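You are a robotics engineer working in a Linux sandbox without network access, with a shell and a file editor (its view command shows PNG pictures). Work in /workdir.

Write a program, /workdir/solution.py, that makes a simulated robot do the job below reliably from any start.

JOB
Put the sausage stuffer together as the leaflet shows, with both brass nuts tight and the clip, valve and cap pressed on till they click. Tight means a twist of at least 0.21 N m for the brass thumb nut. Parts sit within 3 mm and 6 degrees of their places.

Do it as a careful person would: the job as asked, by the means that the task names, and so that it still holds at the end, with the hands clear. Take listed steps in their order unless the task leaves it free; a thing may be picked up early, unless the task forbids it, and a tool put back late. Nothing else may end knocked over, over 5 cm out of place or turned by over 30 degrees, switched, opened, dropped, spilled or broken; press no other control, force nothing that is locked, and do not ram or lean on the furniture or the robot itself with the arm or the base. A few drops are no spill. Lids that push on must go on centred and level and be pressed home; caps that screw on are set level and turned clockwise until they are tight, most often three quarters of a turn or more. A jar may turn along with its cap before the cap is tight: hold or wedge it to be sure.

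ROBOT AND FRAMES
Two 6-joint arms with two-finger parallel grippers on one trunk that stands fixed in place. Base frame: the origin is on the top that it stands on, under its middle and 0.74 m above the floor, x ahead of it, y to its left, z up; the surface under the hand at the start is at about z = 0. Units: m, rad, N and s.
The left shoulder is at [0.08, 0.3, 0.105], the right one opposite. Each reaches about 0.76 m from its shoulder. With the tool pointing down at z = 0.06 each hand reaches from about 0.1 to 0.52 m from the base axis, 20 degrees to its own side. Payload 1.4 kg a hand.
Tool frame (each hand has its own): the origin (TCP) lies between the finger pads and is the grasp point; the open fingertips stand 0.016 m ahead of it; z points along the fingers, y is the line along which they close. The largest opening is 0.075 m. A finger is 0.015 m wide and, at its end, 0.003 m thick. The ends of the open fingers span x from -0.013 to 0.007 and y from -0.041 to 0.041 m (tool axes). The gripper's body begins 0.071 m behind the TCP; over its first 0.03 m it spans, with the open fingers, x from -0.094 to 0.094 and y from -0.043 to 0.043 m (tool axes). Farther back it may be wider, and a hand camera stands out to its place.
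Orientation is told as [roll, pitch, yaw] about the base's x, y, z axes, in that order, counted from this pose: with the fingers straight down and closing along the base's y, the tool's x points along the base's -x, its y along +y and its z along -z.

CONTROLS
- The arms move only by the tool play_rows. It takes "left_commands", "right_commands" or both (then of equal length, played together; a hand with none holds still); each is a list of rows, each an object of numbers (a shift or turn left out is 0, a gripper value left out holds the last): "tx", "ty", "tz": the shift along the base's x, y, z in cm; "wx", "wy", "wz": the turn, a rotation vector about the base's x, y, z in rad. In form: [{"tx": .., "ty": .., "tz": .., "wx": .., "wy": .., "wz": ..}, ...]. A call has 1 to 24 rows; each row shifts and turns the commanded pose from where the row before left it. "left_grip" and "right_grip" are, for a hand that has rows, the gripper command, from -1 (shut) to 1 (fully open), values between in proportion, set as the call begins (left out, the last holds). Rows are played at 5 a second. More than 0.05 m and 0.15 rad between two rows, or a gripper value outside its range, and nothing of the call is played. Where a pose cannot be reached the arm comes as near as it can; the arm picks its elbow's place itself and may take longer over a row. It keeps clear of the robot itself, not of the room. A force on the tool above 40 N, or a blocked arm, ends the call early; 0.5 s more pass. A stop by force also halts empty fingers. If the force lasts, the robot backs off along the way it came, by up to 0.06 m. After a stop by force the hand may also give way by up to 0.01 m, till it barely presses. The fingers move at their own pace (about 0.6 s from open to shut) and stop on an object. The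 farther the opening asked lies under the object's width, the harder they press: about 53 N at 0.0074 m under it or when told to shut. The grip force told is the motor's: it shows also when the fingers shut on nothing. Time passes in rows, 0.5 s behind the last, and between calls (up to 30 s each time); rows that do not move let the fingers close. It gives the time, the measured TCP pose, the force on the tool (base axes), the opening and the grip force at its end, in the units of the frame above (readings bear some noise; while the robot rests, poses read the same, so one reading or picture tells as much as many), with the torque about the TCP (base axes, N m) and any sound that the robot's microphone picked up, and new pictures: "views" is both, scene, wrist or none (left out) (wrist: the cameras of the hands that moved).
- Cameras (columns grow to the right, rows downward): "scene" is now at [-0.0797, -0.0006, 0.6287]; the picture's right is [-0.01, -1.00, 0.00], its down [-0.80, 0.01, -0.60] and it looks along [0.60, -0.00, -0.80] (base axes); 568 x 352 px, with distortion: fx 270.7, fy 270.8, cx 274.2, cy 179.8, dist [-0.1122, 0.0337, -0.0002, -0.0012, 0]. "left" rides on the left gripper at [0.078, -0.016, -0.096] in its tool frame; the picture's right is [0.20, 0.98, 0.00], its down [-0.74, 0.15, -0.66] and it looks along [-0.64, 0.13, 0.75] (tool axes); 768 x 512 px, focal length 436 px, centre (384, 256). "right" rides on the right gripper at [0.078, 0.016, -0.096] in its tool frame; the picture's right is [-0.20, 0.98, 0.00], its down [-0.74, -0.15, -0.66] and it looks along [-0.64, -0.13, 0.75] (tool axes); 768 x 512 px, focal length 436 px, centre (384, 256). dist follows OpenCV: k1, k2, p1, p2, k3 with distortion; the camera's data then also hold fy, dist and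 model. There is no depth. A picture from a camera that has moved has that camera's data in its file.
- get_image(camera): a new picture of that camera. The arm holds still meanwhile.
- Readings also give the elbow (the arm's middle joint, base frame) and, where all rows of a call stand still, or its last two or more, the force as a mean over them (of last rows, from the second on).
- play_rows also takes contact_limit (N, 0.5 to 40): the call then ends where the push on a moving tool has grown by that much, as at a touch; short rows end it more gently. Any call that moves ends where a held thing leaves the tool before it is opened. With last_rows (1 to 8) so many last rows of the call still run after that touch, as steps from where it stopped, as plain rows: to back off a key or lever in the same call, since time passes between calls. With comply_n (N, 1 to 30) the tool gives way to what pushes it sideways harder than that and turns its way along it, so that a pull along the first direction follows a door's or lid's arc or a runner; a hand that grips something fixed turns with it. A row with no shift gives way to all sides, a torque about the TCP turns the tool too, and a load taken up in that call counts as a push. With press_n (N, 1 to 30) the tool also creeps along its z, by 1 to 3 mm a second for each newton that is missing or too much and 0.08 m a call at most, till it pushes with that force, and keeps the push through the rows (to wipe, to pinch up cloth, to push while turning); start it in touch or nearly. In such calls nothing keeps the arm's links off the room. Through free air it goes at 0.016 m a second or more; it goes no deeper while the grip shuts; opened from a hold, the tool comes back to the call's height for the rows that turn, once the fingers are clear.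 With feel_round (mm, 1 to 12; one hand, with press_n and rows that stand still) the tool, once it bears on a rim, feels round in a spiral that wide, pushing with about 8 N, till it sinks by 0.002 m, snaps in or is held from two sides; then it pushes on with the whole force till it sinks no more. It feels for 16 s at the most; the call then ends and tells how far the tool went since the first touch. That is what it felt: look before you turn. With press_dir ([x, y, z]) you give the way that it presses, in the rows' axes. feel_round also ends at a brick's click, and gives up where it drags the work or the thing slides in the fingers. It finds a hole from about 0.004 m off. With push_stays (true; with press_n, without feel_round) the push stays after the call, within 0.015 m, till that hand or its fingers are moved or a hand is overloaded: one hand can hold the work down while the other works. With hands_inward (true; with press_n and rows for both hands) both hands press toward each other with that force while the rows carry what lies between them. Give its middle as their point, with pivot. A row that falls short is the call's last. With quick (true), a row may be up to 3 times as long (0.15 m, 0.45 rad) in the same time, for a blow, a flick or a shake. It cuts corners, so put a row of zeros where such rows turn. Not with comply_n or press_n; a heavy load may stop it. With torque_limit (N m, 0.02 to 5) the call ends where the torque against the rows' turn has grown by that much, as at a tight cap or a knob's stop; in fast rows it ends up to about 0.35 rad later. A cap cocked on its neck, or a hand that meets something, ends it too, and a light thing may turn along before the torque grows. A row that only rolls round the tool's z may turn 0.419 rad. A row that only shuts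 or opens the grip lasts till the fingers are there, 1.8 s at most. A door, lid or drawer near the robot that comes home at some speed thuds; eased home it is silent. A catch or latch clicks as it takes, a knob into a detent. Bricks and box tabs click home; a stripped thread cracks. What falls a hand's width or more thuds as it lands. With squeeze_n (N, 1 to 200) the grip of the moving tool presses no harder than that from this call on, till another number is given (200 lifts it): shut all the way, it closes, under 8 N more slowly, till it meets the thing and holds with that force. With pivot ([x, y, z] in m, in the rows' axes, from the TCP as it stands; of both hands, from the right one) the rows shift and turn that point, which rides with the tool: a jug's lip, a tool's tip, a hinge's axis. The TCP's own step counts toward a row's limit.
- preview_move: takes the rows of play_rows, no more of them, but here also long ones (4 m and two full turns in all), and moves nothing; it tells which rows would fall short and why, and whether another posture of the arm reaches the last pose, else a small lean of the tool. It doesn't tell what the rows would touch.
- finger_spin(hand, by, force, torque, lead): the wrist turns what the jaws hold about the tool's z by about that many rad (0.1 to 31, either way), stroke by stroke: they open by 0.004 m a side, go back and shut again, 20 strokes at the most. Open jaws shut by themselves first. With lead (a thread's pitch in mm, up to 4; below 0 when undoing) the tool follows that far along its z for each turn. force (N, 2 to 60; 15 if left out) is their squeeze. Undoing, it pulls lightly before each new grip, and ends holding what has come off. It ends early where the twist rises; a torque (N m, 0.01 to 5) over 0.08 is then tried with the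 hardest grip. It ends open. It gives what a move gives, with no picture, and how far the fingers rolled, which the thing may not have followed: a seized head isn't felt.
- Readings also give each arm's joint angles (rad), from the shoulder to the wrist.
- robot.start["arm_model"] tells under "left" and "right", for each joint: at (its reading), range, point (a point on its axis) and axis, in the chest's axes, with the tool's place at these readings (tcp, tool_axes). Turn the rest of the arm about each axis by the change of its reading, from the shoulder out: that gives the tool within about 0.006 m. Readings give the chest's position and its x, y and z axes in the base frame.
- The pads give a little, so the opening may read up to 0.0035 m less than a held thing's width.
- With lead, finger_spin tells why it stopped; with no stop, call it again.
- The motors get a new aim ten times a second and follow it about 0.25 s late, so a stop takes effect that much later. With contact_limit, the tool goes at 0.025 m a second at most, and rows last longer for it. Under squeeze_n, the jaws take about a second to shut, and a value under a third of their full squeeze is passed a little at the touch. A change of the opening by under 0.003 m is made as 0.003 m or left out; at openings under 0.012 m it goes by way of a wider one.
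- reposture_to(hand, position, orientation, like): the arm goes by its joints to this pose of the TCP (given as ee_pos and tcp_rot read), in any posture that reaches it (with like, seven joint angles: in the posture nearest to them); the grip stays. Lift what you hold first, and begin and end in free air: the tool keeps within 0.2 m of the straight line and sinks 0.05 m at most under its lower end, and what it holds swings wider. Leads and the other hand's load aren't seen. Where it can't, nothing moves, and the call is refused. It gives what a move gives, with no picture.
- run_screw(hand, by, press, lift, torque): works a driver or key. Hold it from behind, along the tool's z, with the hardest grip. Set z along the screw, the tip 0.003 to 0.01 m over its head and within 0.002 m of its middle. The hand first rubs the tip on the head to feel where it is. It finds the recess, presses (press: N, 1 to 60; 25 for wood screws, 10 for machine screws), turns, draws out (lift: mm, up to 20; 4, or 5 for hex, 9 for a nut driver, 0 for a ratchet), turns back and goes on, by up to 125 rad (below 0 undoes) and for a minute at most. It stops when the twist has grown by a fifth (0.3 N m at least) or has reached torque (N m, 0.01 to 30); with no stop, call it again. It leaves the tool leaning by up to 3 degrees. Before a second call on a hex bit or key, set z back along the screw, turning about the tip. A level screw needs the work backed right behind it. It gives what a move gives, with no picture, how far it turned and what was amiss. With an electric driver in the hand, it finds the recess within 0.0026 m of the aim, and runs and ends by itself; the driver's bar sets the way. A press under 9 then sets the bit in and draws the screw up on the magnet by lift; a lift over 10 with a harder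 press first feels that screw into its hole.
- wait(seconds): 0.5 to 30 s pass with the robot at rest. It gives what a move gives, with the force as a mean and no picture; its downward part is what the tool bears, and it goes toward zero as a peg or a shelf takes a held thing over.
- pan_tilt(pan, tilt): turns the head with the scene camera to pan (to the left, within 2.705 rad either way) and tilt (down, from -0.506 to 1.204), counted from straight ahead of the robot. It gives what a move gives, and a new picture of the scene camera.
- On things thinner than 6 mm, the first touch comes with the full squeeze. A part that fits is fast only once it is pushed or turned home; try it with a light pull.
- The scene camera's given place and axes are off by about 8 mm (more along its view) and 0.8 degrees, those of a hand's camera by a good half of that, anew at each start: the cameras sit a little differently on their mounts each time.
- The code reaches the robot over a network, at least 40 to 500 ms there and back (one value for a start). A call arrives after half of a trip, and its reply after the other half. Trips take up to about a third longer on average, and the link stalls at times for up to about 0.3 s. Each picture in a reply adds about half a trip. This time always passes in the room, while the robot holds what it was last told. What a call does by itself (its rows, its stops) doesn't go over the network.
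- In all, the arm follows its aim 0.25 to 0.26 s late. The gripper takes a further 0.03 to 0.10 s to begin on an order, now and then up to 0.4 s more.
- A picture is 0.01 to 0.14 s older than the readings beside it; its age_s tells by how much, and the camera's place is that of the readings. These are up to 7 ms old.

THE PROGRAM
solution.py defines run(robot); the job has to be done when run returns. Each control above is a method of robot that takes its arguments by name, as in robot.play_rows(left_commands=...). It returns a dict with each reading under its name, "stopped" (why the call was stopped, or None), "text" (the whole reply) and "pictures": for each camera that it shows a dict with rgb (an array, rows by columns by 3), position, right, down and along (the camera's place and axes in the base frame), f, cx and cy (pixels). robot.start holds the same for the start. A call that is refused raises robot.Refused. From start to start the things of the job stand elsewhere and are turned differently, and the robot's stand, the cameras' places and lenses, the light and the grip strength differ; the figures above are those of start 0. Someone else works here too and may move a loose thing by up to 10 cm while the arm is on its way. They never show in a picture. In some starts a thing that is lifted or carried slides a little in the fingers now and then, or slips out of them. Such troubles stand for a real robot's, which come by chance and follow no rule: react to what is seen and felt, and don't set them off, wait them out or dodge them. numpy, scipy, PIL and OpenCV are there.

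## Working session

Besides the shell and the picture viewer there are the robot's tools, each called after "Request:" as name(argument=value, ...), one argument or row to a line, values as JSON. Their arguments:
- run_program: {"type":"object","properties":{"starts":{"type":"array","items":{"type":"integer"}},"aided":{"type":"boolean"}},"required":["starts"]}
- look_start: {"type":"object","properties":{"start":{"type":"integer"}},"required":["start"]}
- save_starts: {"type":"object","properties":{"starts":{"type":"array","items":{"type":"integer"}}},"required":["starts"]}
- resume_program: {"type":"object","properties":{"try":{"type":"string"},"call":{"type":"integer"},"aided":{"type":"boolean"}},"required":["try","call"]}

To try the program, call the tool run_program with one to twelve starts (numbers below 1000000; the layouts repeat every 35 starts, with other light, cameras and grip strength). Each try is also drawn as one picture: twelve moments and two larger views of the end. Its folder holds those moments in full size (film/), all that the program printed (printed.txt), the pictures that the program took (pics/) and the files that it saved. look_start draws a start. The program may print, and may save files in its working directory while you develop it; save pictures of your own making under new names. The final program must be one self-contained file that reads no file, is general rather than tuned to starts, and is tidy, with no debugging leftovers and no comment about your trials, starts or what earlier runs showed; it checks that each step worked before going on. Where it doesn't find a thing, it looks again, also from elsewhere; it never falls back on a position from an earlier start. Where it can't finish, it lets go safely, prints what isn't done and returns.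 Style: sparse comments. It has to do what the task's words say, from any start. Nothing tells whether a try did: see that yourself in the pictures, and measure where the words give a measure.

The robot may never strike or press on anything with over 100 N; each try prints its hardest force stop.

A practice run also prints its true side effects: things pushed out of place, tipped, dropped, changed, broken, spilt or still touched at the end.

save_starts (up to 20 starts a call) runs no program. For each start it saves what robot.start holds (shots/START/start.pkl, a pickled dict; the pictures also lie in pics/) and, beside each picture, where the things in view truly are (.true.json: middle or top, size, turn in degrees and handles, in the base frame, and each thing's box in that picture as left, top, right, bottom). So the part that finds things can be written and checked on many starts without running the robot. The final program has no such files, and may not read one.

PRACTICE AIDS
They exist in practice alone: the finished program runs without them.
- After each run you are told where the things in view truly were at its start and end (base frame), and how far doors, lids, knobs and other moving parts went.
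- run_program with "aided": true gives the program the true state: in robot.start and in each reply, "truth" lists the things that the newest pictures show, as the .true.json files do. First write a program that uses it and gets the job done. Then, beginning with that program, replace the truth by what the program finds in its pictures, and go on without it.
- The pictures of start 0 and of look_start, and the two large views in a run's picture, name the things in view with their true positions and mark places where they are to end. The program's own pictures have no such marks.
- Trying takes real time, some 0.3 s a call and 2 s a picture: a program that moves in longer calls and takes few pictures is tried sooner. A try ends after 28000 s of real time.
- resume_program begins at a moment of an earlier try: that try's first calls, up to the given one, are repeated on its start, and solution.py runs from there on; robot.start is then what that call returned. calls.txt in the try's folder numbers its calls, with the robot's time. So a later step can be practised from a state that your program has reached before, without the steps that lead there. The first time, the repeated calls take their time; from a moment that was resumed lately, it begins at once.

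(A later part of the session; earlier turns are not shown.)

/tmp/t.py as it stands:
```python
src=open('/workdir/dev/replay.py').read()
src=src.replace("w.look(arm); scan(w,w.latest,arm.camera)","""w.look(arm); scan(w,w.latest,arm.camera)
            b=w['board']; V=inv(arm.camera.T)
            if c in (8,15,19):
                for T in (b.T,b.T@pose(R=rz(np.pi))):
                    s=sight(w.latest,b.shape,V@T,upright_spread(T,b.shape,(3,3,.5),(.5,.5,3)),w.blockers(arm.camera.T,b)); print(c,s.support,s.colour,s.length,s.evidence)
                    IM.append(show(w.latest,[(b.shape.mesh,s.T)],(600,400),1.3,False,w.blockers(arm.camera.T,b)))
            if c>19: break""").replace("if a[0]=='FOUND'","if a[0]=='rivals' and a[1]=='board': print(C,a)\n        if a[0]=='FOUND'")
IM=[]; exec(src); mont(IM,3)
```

```bash
cd /workdir && f=runs/044_start387/log.txt; sed -n '/===== piston/,/===== yoke/p' $f | grep -v "search\|ribbed\|fits\|reply:\|saw [bfh]\|MISSED [^pv]" | cut -c1-170 | awk 'length>0' | head -120
```

```text
#483 1000s ===== piston
#484 1000s move piston left False 
#494 1023s       saw piston sup 0.83 col 0.95 len 1137 sur 1.2  [-0.1 -0.3 0.0 | -0.0 0.0 -0.4]
#494 1023s pick piston [0.2 -0.3 -0.1 | 0.1 0.0 0.4] opening 29.00
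#496 1028s       saw piston sup 0.79 col 0.90 len 1454 sur 0.2  [-0.2 0.0 -0.0 | 0.0 0.0 -0.1]
#496 1028s pick piston [0.4 -0.1 -0.1 | 0.2 0.0 0.5] opening 29.00
#498 1033s at grasp [-0.62  0.28 -0.13]
#499 1034s width 20.30 22
#501 1036s       saw piston sup 0.79 col 0.88 len 1501 sur 0.3  [0.2 0.1 0.3 | -0.1 -0.0 -0.5]
#507 1048s       saw piston sup 0.73 col 0.78 len 1503 sur 0.1  [0.0 -0.1 0.0 | -0.1 -0.0 -0.4]
#514 1059s       saw piston sup 0.74 col 0.80 len 1508 sur 0.1  [-0.0 -0.0 -0.0 | -0.1 -0.0 -0.4]
#515 1059s       saw piston sup 0.78 col 0.70 len 484 sur 0.6  [0.0 -0.0 -0.1 | -0.0 0.1 0.2]
#515 1059s look piston [-1.0 -1.2 52.9 | -0.1 0.1 -0.3]
#517 1064s       saw piston sup 0.76 col 0.80 len 1503 sur 0.3  [-0.0 0.0 0.0 | -0.1 -0.0 -0.1]
#518 1064s       saw piston sup 0.80 col 0.75 len 417 sur 0.2  [0.0 0.0 -0.1 | 0.0 0.0 0.2]
#518 1064s look piston [-0.5 0.7 28.4 | -0.1 0.3 0.1]
#520 1068s       saw piston sup 0.77 col 0.74 len 1503 sur 0.3  [0.0 -0.0 0.0 | -0.1 -0.0 -0.0]
#521 1068s       saw piston sup 0.81 col 0.76 len 409 sur 0.3  [-0.1 -0.1 0.0 | 0.0 0.1 0.3]
#521 1068s look piston [-0.1 0.9 24.1 | -0.1 0.2 0.3]
#523 1072s       saw piston sup 0.79 col 0.76 len 1228 sur 0.5  [-0.0 -0.0 0.0 | -0.1 -0.0 -1.2]
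#524 1072s       saw piston sup 0.86 col 0.76 len 240 sur 0.4  [0.0 -0.0 -0.1 | 0.0 0.0 0.4]
#524 1072s look piston [-0.2 -0.3 15.8 | -0.0 -0.0 -0.8]
#524 1072s probe False in by 6.22
#526 1076s       saw piston sup 0.71 col 0.75 len 570 sur 0.4  [0.0 0.1 0.0 | -0.1 -0.0 -0.6]
#527 1076s       saw piston sup 0.82 col 0.71 len 121 sur 0.2  [-0.1 -0.0 0.1 | -0.0 0.0 0.7]
#527 1076s look piston [-0.3 -0.4 0.3 | 0.2 -0.1 -0.1]
#527 1076s slid False
#528 1080s pressed 6.00 [-4.3  1.8  2.4] [-0.0 0.0 0.2 | 0.1 -0.1 0.1]
#529 1082s pressed 11.00 [ 3.4  1.6 13.9] [-0.2 -0.6 -0.5 | -0.1 -0.1 0.4]
#531 1083s       saw piston sup 0.66 col 0.77 len 579 sur 1.0  [0.0 -0.1 -0.1 | -0.2 0.1 -1.1]
#532 1083s       saw piston sup 0.84 col 0.70 len 123 sur 0.3  [-0.1 -0.1 0.1 | 0.0 0.0 0.5]
#532 1083s look piston [0.1 0.4 0.2 | -0.3 0.1 -0.1]
#535 1090s       saw piston sup 0.75 col 0.93 len 727 sur 1.2  [0.3 0.1 -0.4 | -0.1 -0.3 2.1]
#536 1090s       saw piston sup 0.85 col 0.92 len 247 sur 0.4  [-0.2 -0.1 0.1 | -0.0 0.0 0.2]
#536 1090s look piston [0.2 0.3 -0.0 | -0.3 -0.1 2.1]
#536 1090s ===== valve
#537 1090s move valve right True 
#547 1133s       saw valve sup 0.60 col 0.91 len 145 sur 0.9  [-0.3 -0.0 -0.0 | -0.0 -0.1 -0.0]
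#547 1133s pick valve [-0.0 0.0 0.0 | 0.0 0.0 0.0] opening 21.00
#549 1137s       saw valve sup 0.68 col 0.89 len 162 sur 2.3  [0.3 -0.0 -0.2 | -0.0 -0.0 -0.0]
#549 1137s pick valve [0.1 -0.1 0.0 | 0.0 0.0 0.1] opening 21.00
#552 1143s at grasp [ 0.33  0.67 -0.37]
#553 1144s width 12.40 14
#555 1146s       saw valve sup 0.78 col 0.80 len 107 sur 3.2  [0.1 -0.6 0.1 | -1.5 0.3 0.0]
#561 1158s       saw valve sup 0.70 col 0.59 len 109 sur 0.4  [0.0 -0.3 -0.1 | -1.2 0.0 -0.0]
#563 1164s put down [-0.55  1.36  0.02]
#566 1168s       saw valve sup 0.97 col 0.69 len 140 sur 2.3  [-0.5 -0.8 -2.0 | -0.0 -0.1 0.1]
#567 1168s move valve right False 
#574 1190s       saw valve sup 0.63 col 0.94 len 156 sur 0.5  [-0.2 0.7 1.6 | 0.0 -0.0 0.0]
#574 1190s pick valve [-1.0 -0.1 -1.4 | -0.0 0.0 0.0] opening 21.00
#576 1193s       saw valve sup 0.64 col 0.95 len 192 sur 0.4  [-0.1 -0.1 -0.1 | 0.0 -0.0 0.0]
#576 1193s pick valve [-1.0 -0.3 -1.3 | -0.0 0.0 0.0] opening 21.00
#578 1198s at grasp [ 0.41 -0.19 -0.6 ]
#579 1199s width 12.40 14
#581 1202s       saw valve sup 0.60 col 0.85 len 130 sur 1.0  [-0.2 -0.2 -0.3 | -1.3 0.2 -0.0]
#588 1216s       saw valve sup 0.67 col 0.22 len 127 sur 2.0  [-0.0 -0.4 -0.2 | 0.5 -0.0 -0.0]
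#594 1225s       saw piston sup 0.92 col 0.91 len 664 sur 0.9  [0.0 0.0 0.0 | 0.0 0.0 0.1]
#594 1225s       saw valve sup 0.69 col 0.22 len 138 sur 1.8  [-0.0 -0.5 0.1 | -0.9 0.0 -0.0]
#595 1225s       saw piston sup 0.68 col 0.96 len 255 sur 0.1  [0.0 0.0 -0.0 | -0.0 -0.0 0.1]
#595 1225s       saw valve sup 0.76 col 0.67 len 44 sur 0.4  [0.1 0.6 -0.0 | 0.1 0.1 0.0]
#595 1225s look valve [0.9 1.7 37.5 | 0.6 -0.4 -0.0]
#598 1231s       saw piston sup 0.86 col 0.68 len 178 sur 2.1  [0.0 -0.0 0.0 | -0.1 0.1 0.0]
#598 1231s       saw valve sup 0.61 col 0.14 len 133 sur 0.4  [-0.0 -0.1 0.1 | -0.4 -0.0 -0.0]
#599 1231s       saw piston sup 0.73 col 0.97 len 212 sur 0.0  [0.0 0.0 0.0 | 0.0 -0.0 -0.0]
#599 1231s       saw valve sup 0.73 col 0.68 len 40 sur 0.0  [0.0 -0.0 -0.0 | 0.1 0.0 -0.0]
#599 1231s look valve [-1.3 -0.2 10.8 | 0.1 0.3 0.0]
#601 1234s       saw piston sup 0.87 col 0.67 len 178 sur 2.4  [0.0 0.0 -0.0 | 0.0 0.0 0.0]
#601 1234s       saw valve sup 0.63 col 0.13 len 130 sur 0.2  [-0.0 -0.0 0.1 | -0.2 -0.0 -0.0]
#602 1234s       saw piston sup 0.72 col 0.96 len 214 sur 0.0  [0.0 0.0 0.0 | 0.0 -0.0 -0.0]
#602 1234s       saw valve sup 0.75 col 0.66 len 40 sur 0.4  [0.0 0.2 -0.0 | 0.0 0.0 0.0]
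#602 1234s look valve [-0.8 -0.1 10.4 | 0.3 0.3 0.0]
#605 1240s       saw piston sup 0.88 col 0.50 len 155 sur 1.3  [-0.2 0.0 -0.0 | 0.0 -0.0 0.0]
#605 1240s       saw valve sup 0.88 col 0.05 len 40 sur 1.3  [-0.0 -0.1 -0.5 | -0.1 0.0 -0.0]
#606 1240s       saw piston sup 0.71 col 0.95 len 217 sur 4.1  [-0.1 0.3 -0.0 | -0.0 -0.0 -0.0]
#606 1240s look valve [0.1 1.4 4.2 | 1.6 0.3 -0.0]
#606 1240s probe True in by 0.62
#607 1244s    rub 0 [-0.11 -1.44 -0.  ] 3 [-0.8 -0.5 1.8 | 0.5 -0.3 0.0] [ 1.44 -0.93  7.1 ]
#608 1246s    rub 1 [ 0.92  0.57 -0.  ] 1.73 [0.2 0.6 1.2 | 0.5 -0.3 -0.0] [ 2.36 -6.21  7.38]
#609 1247s    rub 2 [-0.23 -0.32 -0.  ] 0.67 [-0.2 1.0 1.0 | 0.6 -0.2 -0.0] [ 6.83 -6.83  7.37]
#610 1249s    rub 3 [-0.19 -0.7  -0.  ] 0.88 [-0.3 1.0 0.8 | 0.6 -0.2 -0.0] [ 5.32 -6.93  8.98]
#611 1251s    rub 4 [-0.44 -1.13 -0.  ] 1.52 [-0.5 1.1 0.5 | 0.4 -0.5 -0.0] [ 6.33 -5.39  7.38]
#613 1252s       saw piston sup 0.89 col 0.49 len 155 sur 0.6  [-0.1 0.0 -0.0 | 0.0 0.0 0.0]
#614 1252s       saw piston sup 0.70 col 0.95 len 215 sur 2.4  [-0.1 0.3 -0.0 | -0.0 -0.0 0.0]
#614 1252s look valve [0.1 1.6 3.4 | 1.2 -0.5 -0.0]
#614 1252s coaxed 4 [0.1 1.6 3.4 | 1.2 -0.5 -0.0]
#617 1257s       saw piston sup 0.81 col 0.65 len 401 sur 4.2 LOOSE [1.3 -0.5 3.8 | 1.0 -6.1 -1.6]
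#617 1257s       saw valve sup 0.68 col 0.21 len 110 sur 0.8  [-0.0 -0.0 0.4 | 0.2 -0.1 0.0]
#618 1257s       saw piston sup 0.74 col 0.97 len 282 sur 0.7  [-0.1 0.1 -0.0 | -0.0 -0.0 -0.1]
#618 1257s       saw valve sup 0.76 col 0.62 len 40 sur 0.2  [0.0 -0.2 -0.0 | 0.2 0.0 -0.0]
#618 1257s look valve [0.5 2.0 4.2 | -1.5 6.5 0.0]
#620 1261s       MISSED piston sup 0.21 col 0.34 len 385 sur 20.2  
#620 1261s       saw valve sup 0.63 col 0.10 len 131 sur 0.2  [-0.0 -0.1 0.1 | -0.5 0.1 -0.0]
#621 1261s       saw piston sup 0.57 col 0.91 len 302 sur 0.9 LOOSE [-0.7 1.5 0.4 | 2.0 2.7 -0.1]
#621 1261s look valve [-1.6 0.7 10.7 | -1.4 -2.1 0.0]
#624 1266s       MISSED piston sup 0.41 col 0.35 len 322 sur 1.8  
#624 1266s       saw valve sup 0.63 col 0.11 len 131 sur 0.4  [-0.0 -0.1 -0.0 | -0.5 0.0 -0.0]
#625 1266s       saw piston sup 0.60 col 0.92 len 299 sur 0.3  [-0.1 0.2 -0.2 | 0.4 -0.0 -0.1]
#625 1266s look valve [-1.1 0.8 8.3 | -1.3 -2.1 0.0]
#625 1266s probe True in by -3.51
#626 1270s    rub 0 [ 1.04 -0.83 -0.  ] 3 [4.5 -2.3 -2.1 | -1.1 -2.2 0.0] [-5.5   3.59  5.96]
#628 1271s       saw piston sup 0.54 col 0.31 len 168 sur 10.6  [1.0 -0.1 -0.6 | -0.3 0.2 1.1]
#629 1271s       saw piston sup 0.63 col 0.89 len 303 sur 1.6  [-0.3 -0.0 0.0 | 0.3 0.4 0.9]
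#629 1271s look valve [3.1 -3.6 0.2 | -1.0 -2.7 -0.0]
#629 1271s coaxed 0 [3.1 -3.6 0.2 | -1.0 -2.7 -0.0]
#631 1275s       saw piston sup 0.40 col 0.44 len 166 sur 0.7  [0.2 -0.0 0.0 | 0.0 0.1 0.4]
#632 1275s       saw piston sup 0.63 col 0.93 len 314 sur 6.0  [-0.3 0.2 -0.0 | -0.3 0.1 -1.0]
#632 1275s       saw valve sup 0.60 col 0.78 len 41 sur 0.2  [-0.1 0.1 0.0 | 0.6 -0.0 0.0]
#632 1275s look valve [3.4 0.4 0.1 | 0.3 -1.1 0.0]
#632 1275s slid False
#633 1279s pressed 6.00 [-0.5  3.8  8.9] [3.1 -0.0 -2.3 | 0.2 -1.2 0.0]
#634 1281s pressed 11.00 [-6.1 -5.4  9.9] [3.0 0.2 -2.9 | 0.1 -1.3 0.0]
#635 1283s pressed 16.00 [-5.2 -1.3 15.9] [4.0 1.8 -4.0 | 0.6 -1.5 0.0]
#636 1284s pressed 21.00 [-8.1 -3.5 17.4] [4.2 1.5 -6.3 | 0.6 -1.6 0.0]
#637 1286s pressed 26.00 [-6.4 -2.4 21.3] [5.3 1.0 -8.8 | 0.4 -2.1 0.0]
#638 1288s pressed 31.00 [-6.8 -0.9 24. ] [5.3 0.6 -15.0 | -0.2 -3.0 0.0]
#639 1289s pressed 36.00 [-8.1 -4.2 25.4] [4.8 0.8 -16.4 | -0.0 -2.9 0.0]
#640 1291s pressed 41.00 [-6.6 -0.8 33.4] [5.4 1.4 -17.4 | 0.2 -3.0 0.0]
#642 1292s       saw piston sup 0.38 col 0.22 len 151 sur 3.0  [0.4 -0.0 -0.0 | -0.1 -0.0 -2.5]
#643 1292s       saw piston sup 0.66 col 0.93 len 306 sur 5.5  [-0.3 0.3 -0.0 | -0.2 0.1 -0.2]
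#643 1292s       saw valve sup 0.80 col 0.78 len 41 sur 0.7 LOOSE [0.4 1.2 -0.2 | 6.1 -1.5 0.0]
```

```bash
cd /workdir && ls && wc -l src/*.py && python3 dev/t.py 44 2>&1 | head -150
```

```text
build.py
dev
pics
runs
shots
solution.py
src
start0
tab.py
   241 src/a_geometry.py
   152 src/b_shapes.py
   116 src/d_arm.py
   159 src/e_filter.py
   358 src/f_vision.py
   195 src/g_motion.py
   303 src/h_world.py
   258 src/i_find.py
   367 src/j_plan.py
    86 src/k_steps.py
   492 src/m_handle.py
   275 src/n_job.py
  3002 total
362 | barrel:#194 barrel did not come up: stopped in row; #194 LOST barrel; #216 barrel did not come up: stopped in row; #216 LOST barrel || 
366 | #76 LOST barrel || 
372 | valve:#568 rod is not where it was; #568 LOST rod || 
373 | valve:#411 there is no way to take valve || 
377 |  || 
379 | barrel:#313 in hand there is no free path; #313 there is no free path; valve:#604 rod is not where it was; #604 LOST rod || 
380 | valve:#663 in hand valve does not show in han; #835 in hand valve does not go in; #971 valve does not go in; #988 LOST board; #1179 in hand valve does not go in; #1179 in hand valve cannot be put there as i; #1179 valve cannot be put there as it is hel; #1374 in hand valve does not go in; #1374 in hand valve cannot be put there as i; #1374 valve cannot be put there as it is hel; #1678 in hand valve does not go in; #1678 in hand valve cannot be put there as i; #1678 valve cannot be put there as it is hel; second nut:#2315 fingers did not close on nut; crank:#2801 crank is not where it was; #2801 LOST crank; #2949 at 43 N; #3061 crank is nowhere to be seen; #3157 at 50 N; #3160 at 54 N; #3163 at 53 N; #3330 at 45 N; #3346 crank is nowhere to be seen; #3442 LOST frame; #3617 at 42 N; #3638 at 41 N; #3659 at 43 N; #3664 in hand crank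 does not go in; #3664 crank does not go in; #3685 at 40 N; #3688 crank is not where it was; #3688 LOST crank; #3699 LOST board; #3945 in hand crank does not go in; #3945 crank does not go in; #3969 crank is not where it was; #3969 LOST crank; #3990 LOST frame; #4188 crank is nowhere to be seen; #4934 LOST crank; #4939 crank is nowhere to be seen || 
382 | #100 LOST clip; drip pan:#156 pan is not where it was; #156 LOST pan; valve:#549 there is no way to take valve; #565 fingers did not get round valve || 
384 | crank:#1233 right arm would meet robot; #1239 there is no way to take crank || 
385 | horn:#293 LOST horn; #293 horn is not where it was; #293 LOST horn; valve:#550 there is no way to take valve; first nut:#701 in hand left arm was stopped on its wa; #701 left arm was stopped on its way: stopp; #701 LOST nut; second nut:#969 there is no room to turn nut || 
386 | drip pan:#138 LOST clip; horn:#464 in hand horn has slipped out; #464 horn has slipped out; #464 LOST horn; #695 horn is nowhere to be seen; #942 LOST horn; #947 horn is nowhere to be seen; #2109 LOST horn; #2124 horn is nowhere to be seen || 
387 | drip pan:#167 pan is not where it was; #167 LOST pan; piston:#790 piston is not where it was; #790 LOST piston; #1066 piston is nowhere to be seen || 
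```

```bash
cd /workdir && cat src/n_job.py && cat src/k_steps.py
```

```text
# ---------------------------------------------------------------- the job

ATTEMPTS = 20


def overlook(world, data=None, leniency=0):
    """Checks with the head's camera what has been moved, and looks for the big things."""
    picture = Picture(data or world.call('get_image', camera='scene')['pictures']['scene'])
    world.head.balance(picture)
    for body in world.known:
        if world.vacated(picture, world.head, body):
            world.lose(body)
    scan(world, picture, world.head, leniency)


def look_about(world, arm, *focus, leniency=0):
    found = world.look(arm, *focus)
    for body in set(focus) - found:
        world.lose(body)
    scan(world, world.latest, arm.camera, leniency, found)


def visit(world, marks, distance, **wishes):
    """Shows some marks to the camera of the nearer arm, or else of the other one; gives that arm."""
    def effort(arm):
        return norm(marks.mean(0) - shoulder(arm.side)) + 0.1 * (norm(arm.angles - PARKED) < 0.2)

    for arm in sorted(world.arms, key=effort):
        park(world, world.other(arm))
        if go_and_see(world, arm, marks, distance, **wishes):
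            return arm
    return None


def likeliest_spot(world):
    """Where on the table, of all that has not been seen well, a missing part most likely lies."""
    frame, leaflet = world['frame'], world['leaflet']
    x, y = GROUND[..., 0], GROUND[..., 1] - world.midline
    likely = np.exp(-((x - 0.37) / 0.3) ** 4 - (y / 0.45) ** 4) * (x > 0.07) * (world.relief < TALL_HEIGHT)
    for side in (1, -1):
        likely[norm((GROUND - shoulder(side))[..., :2]) < 0.07] = 0
    for body, middle, size in ((frame, (0, -0.045), (0.09, 0.105)), (leaflet, (0, 0.15), (0.18, 0.15))):
        if body.known:
            likely[(abs(apply(inv(body.T), GROUND)[..., :2] - middle) < size).all(-1)] *= 0.03
    interest = ndimage.gaussian_filter(world.unseen * likely, 5) * (likely > 0.04)
    for body in world.bodies:
        bumps = [weight * np.exp(-(norm(GROUND - spot) / 0.06) ** 2) for spot, weight in body.glimpses
                 if not body.known and not any(other.covers(spot) for other in world.known)]
        interest += np.max([0 * likely, *bumps], 0) * np.sqrt(likely)
    for spot, _ in world.searched:
        interest *= 1 - 0.7 * np.exp(-(norm(GROUND - spot) / 0.09) ** 2)
    return GROUND.reshape(-1, 3)[interest.argmax()]


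def search(world, leniency):
    dropped = any(body.step.tried and not body.known for body in world.parts[1:])
    at_work = dropped and world['frame'].known and len(world.searched) % 4 == 0
    spot = apply(world['frame'].T, 0.1 * EZ) if at_work else likeliest_spot(world)
    before = [sight for place, sight in world.searched if norm(place - spot) < 0.1]
    arm = visit(world, spot + 0.06 * ALL_ROUND[::3, 0], 0.3, unlike=before[-2:])
    note('search', spot, arm and arm.name)
    if arm:
        look_about(world, arm, leniency=leniency)
    world.searched.append((spot, spot - arm.camera.T[:3, 3] if arm else -EZ))


def inspect(world, body, leniency=0):
    """Looks at a body from another side, to make plain where and how it lies."""
    body.inspections += 1
    arm = visit(world, marks_of(body), max(0.16 + body.shape.mesh.radius, world.floor + 0.1),
                unlike=body.sights[-4:], subject=body)
    note('inspect', body.kind, arm and arm.name)
    if arm:
        look_about(world, arm, body, leniency=leniency)


def explore(world, wanted, views):
    """Looks about until the wanted bodies have been found and all finds have been confirmed."""
    for count in range(views):
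        doubtful = [body for body in world.known if body.doubtful and body.inspections < 3]
        missing, leniency = not all(body.known for body in wanted), np.clip(count / 10 - 1.5, 0, 1)
        if missing and (not doubtful or count < 8 or count % 3 == 0):
            search(world, leniency)
        elif doubtful:
            inspect(world, min(doubtful, key=lambda body: min(norm(body.middle - a.T[:3, 3]) for a in world.arms)),
                    leniency)
        else:
            break


def anchor(world, arm):
    """Shows the frame to an arm's camera, which tells how far the arm is from its readings."""
    frame, tried = world['frame'], []
    park(world, world.other(arm))
    while frame.known and len(tried) < 4 and go_and_see(world, arm, marks_of(frame), 0.33, unlike=tried, subject=frame):
        tried.append(frame.middle - arm.camera.T[:3, 3])
        if world.measure(world.picture(arm), arm.camera, frame, False):
            look_about(world, arm)
            return


def first_look(world, pictures):
    for arm in world.arms:
        world.find_mount(arm, pictures[arm.name])
    overlook(world, pictures['scene'])


def survey(world):
    """Finds the frame, ties both arms to it and looks for the parts."""
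    for arm in world.arms:
        park(world, arm)
    overlook(world)
    explore(world, [world['frame']], 0 if world['frame'].known else 12)
    for arm in world.arms:
        anchor(world, arm)
    explore(world, world.parts, 45)
    return True


def cramped(world, arm):
    tool = arm.T[None]
    return min(world.clearance(arm, tool, arm.width, arm.load)[0], world.altitude(tool, arm.width, arm.load)[0] / 2) < 0.01


def set_aside(world, arm):
    """Puts the held part on the table, as gently as the hold on it allows."""
    body = arm.held
    if body.step.engaged:
        withdraw(arm, body.step)
    if cramped(world, arm):
        arm.retreat(shifted(arm.T, lift_for(world, body)), 0.005, **GENTLY)
    flat = resting_poses(body.shape, free_spots(world, body), body.shape.rests)
    flat = flat if body.kind in HOLDERS else np.r_[flat, [body.origin]]
    tilted = np.array([way for T in flat for way in ways_to_leave(body, T)])
    put_down(world, arm, flat, tilted, shifted(tilted, 0.015 * EZ), shifted(tilted, 0.04 * EZ))


def clear_hands(world):
    """Leaves both hands empty and off the work, whatever went wrong."""
    for arm in world.arms:
        body, step = arm.held, arm.held and arm.held.step
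        if body and arm.empty:
            world.lose(body)
            arm.held = None
        elif body and (step.clicked or step.engaged and step.height < max(step.entry - 0.01, 3 * MM)):
            let_go(world, arm, step.parent)
        elif body:
            set_aside(world, arm)
        if cramped(world, arm):
            arm.retreat(backed(arm.T, 0.03), **GENTLY)


def insert(world, arm, step):
    """Seats the held part; a round one is tried from other sides before it is given up."""
    for again in (True, True, False):
        try:
            return Insertion(world, arm, step).run()
        except Trouble as trouble:
            note('TROUBLE in hand', trouble)
            if not (again and step.body.shape.round and arm.held) or arm.empty or step.engaged:
                raise


def carry_out(world, step, move, nudge):
    arm = move.hold.arm
    if nudge:
        grasp(world, move.body, move.hold, 0 * EZ)
    else:
        pick(world, move.body, move.hold)
    if move.stopover is None:
        return insert(world, arm, step) and step.body.kind != 'nut'
    put_down(world, arm, move.stopover)
    return False


def advance(world, step):
    """Makes one move toward a step; gives whether the step is done."""
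    if step.clicked:
        step.lock()
        return True
    overlook(world)
    explore(world, world.parts, 6)
    explore(world, (step.parent, step.body), 30)
    for body in (step.parent, step.body):
        if not body.known:
            raise Trouble(f'the {body.kind} is nowhere to be seen')
    if step.body.kind == 'nut' and step.engaged:
        return Screwing(world, step).run()
    if step.tried and step.seated() and not step.clicks:
        step.body.put(step.body.guess(), 0, step.parent)
        return True
    nudge = plan_nudge(world, step.body, step.seat) if step.engaged else None
    move = nudge or plan_move(world, step.body, step.seat, step.rise)
    if move is None:
        if world.daring > 2 * MM:
            world.lose(step.body)
        world.daring = min(world.daring + 1.5 * MM, 3 * MM)
        raise Trouble(f'there is no way to take the {step.name}')
    note('move', move.body.kind, move.hold.arm.name, move.stopover is not None, 'rough' * move.hold.site.rough)
    tool = move.body.T @ move.hold.tool
    try:
        return carry_out(world, step, move, nudge)
    except Trouble:
        world.mishaps.append(tool)
        raise


def persist(world, task, *subject):
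    """Goes on with a task, from empty hands and through setbacks, until it says that it is done."""
    setback = None
    for _ in range(ATTEMPTS):
        try:
            clear_hands(world)
            if task(world, *subject):
                return
        except (Trouble, np.linalg.LinAlgError) as trouble:
            note('TROUBLE', trouble)
            setback = trouble
            if isinstance(trouble, Missing):
                world.lose(trouble.body)
            for body in (step.body for step in subject):
                body.sights, body.inspections = body.sights[-1:], 0
    raise Trouble(setback or 'the part would not stay on its seat')


def do_step(world, step):
    world.step, world.daring, step.body.fitted = step, 0, False
    persist(world, advance, step)
    step.body.fitted = True


def sight_valve(world):
    """Finds from the valve how far the piston was turned while the valve was pressed in."""
    piston, valve, tried = world['piston'], world['valve'], []
    piston.loosen(piston.upright_spread(0.1, (0.1, 0.1, 8)))
    for _ in range(3):
        arm = visit(world, marks_of(valve), 0.18, unlike=tried, subject=valve)
        if arm is None or valve in world.look(arm, piston, valve):
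            break
        tried.append(valve.middle - arm.camera.T[:3, 3])
    note('piston', piston.step.error())
    return True


def stand_back(world):
    for arm in world.arms:
        park(world, arm)
    return True


def assemble(world, steps):
    first_look(world, world.robot.start['pictures'])
    persist(world, survey)
    piston = world['piston']
    for step in steps:
        do_step(world, step)
        if step.parent is piston:
            persist(world, sight_valve)
            if not piston.step.seated():
                do_step(world, piston.step)


def run(robot):
    world = World(robot)
    steps = leaflet_steps(world)
    try:
        assemble(world, steps)
    except Trouble as trouble:
        print(f'Not done, as {trouble}:', ', '.join(step.name for step in steps if not step.body.fitted))
    try:
        persist(world, stand_back)
    except Trouble as trouble:
        print(f'The hands could not be cleared, as {trouble}')


# ---------------------------------------------------------------- the leaflet

class Step:
    """A part's seat on its parent, how far out of it the two first meet (mm) and the push that sends it home (N)."""

    def __init__(self, name, body, parent, seat, entry, push=0, way_out=EZ, clicks=False, aside=0, bearing=8,
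                 askew=5.5):
        self.name, self.body, self.parent, self.push, self.clicks = name, body, parent, push, clicks
        self.local, self.entry, self.way_out = pose(np.multiply(seat, MM)), entry * MM, way_out
        self.nose, self.tried, self.clicked = way_out * (body.shape.mesh.vertices @ way_out).min(), False, False
        self.forward, self.bearing, self.askew, body.step = aside * MM, bearing, askew * DEG, self

    @property
    def seat(self):
        return self.parent.T @ self.local

    @property
    def out(self):
        return self.parent.T[:3, :3] @ self.way_out

    @property
    def aside(self):
        """How far to the front the part is first aimed, where a step in the seat guides it back."""
        return -self.forward * self.seat[:3, 1]

    @property
    def rise(self):
        return self.out * (self.entry + 0.012)

    @property
    def height(self):
        return (self.body.T - self.seat)[:3, 3] @ self.out

    @property
    def turn(self):
        """Of the turns that leave the part alike, the one that it has on its seat."""
        alike = self.body.shape.alike
        return alike[np.einsum('nij,ij->n', alike[:, :3, :3], (inv(self.seat) @ self.body.T)[:3, :3]).argmax()]

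    def error(self):
        """How far the part is from its seat, as a twist in the seat's axes."""
        twist = twist_between(self.seat, self.body.T @ inv(self.turn))
        twist[5] *= not self.body.shape.round
        return twist

    @property
    def dip(self):
        return min(self.entry - 1.5 * MM, 4 * MM)

    @property
    def in_line(self):
        error = self.error() * (1, 1, 1, 1, 1, self.body.kind != 'piston')
        return norm(np.cross(error[:3], self.way_out)) < 5 * MM and norm(error[3:]) < 15 * DEG

    @property
    def engaged(self):
        return self.in_line and -6 * MM < self.height < self.entry - 0.6 * self.dip

    def lock(self):
        """Takes in that the part has clicked onto its seat."""
        self.body.put(self.parent.guess() @ (self.local @ self.turn), spread(0.3, 0.7), self.parent)
        self.body.known = self.body.locked = True

    def seated(self):
        error = self.error()
        return (norm(np.cross(error[:3], self.way_out)) < 2.5 * MM and self.height < min(2.5 * MM, self.entry / 3)
                and norm(error[3:]) < self.askew)


def leaflet_steps(world):
    frame, barrel, piston, yoke, rod = (world[kind] for kind in ('frame', 'barrel', 'piston', 'yoke', 'rod'))
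    nuts = [body for body in world.bodies if body.kind == 'nut']
    return [Step('drip pan', world['pan'], frame, (0, -115, 14), 3.2, askew=2),
            Step('barrel', barrel, frame, (0, 0, 14), 12),
            Step('horn', world['horn'], barrel, (0, -46, 23.3), 34, aside=1.5, bearing=6),
            Step('clip', world['clip'], barrel, (0, -48.5, 32.2), 8.9, 32, clicks=True),
            Step('piston', piston, barrel, (0, 0, 73), 22, 12, askew=3),
            Step('valve', world['valve'], piston, VENT, 4.8, 32, clicks=True),
            Step('yoke', yoke, frame, (0, 0, 143.8), 27.2),
            Step('first nut', nuts[0], frame, (-70, 0, 153.6), 17.7),
            Step('second nut', nuts[1], frame, (70, 0, 153.6), 17.7),
            Step('rod', rod, yoke, (0, 0, -44.5), 89.5),
            Step('cap', world['cap'], rod, (0, 0, 119), 10.5, 32, clicks=True),
            Step('crank', world['crank'], yoke, (16, -43.9, 28.2), 24, way_out=-EY)]
```

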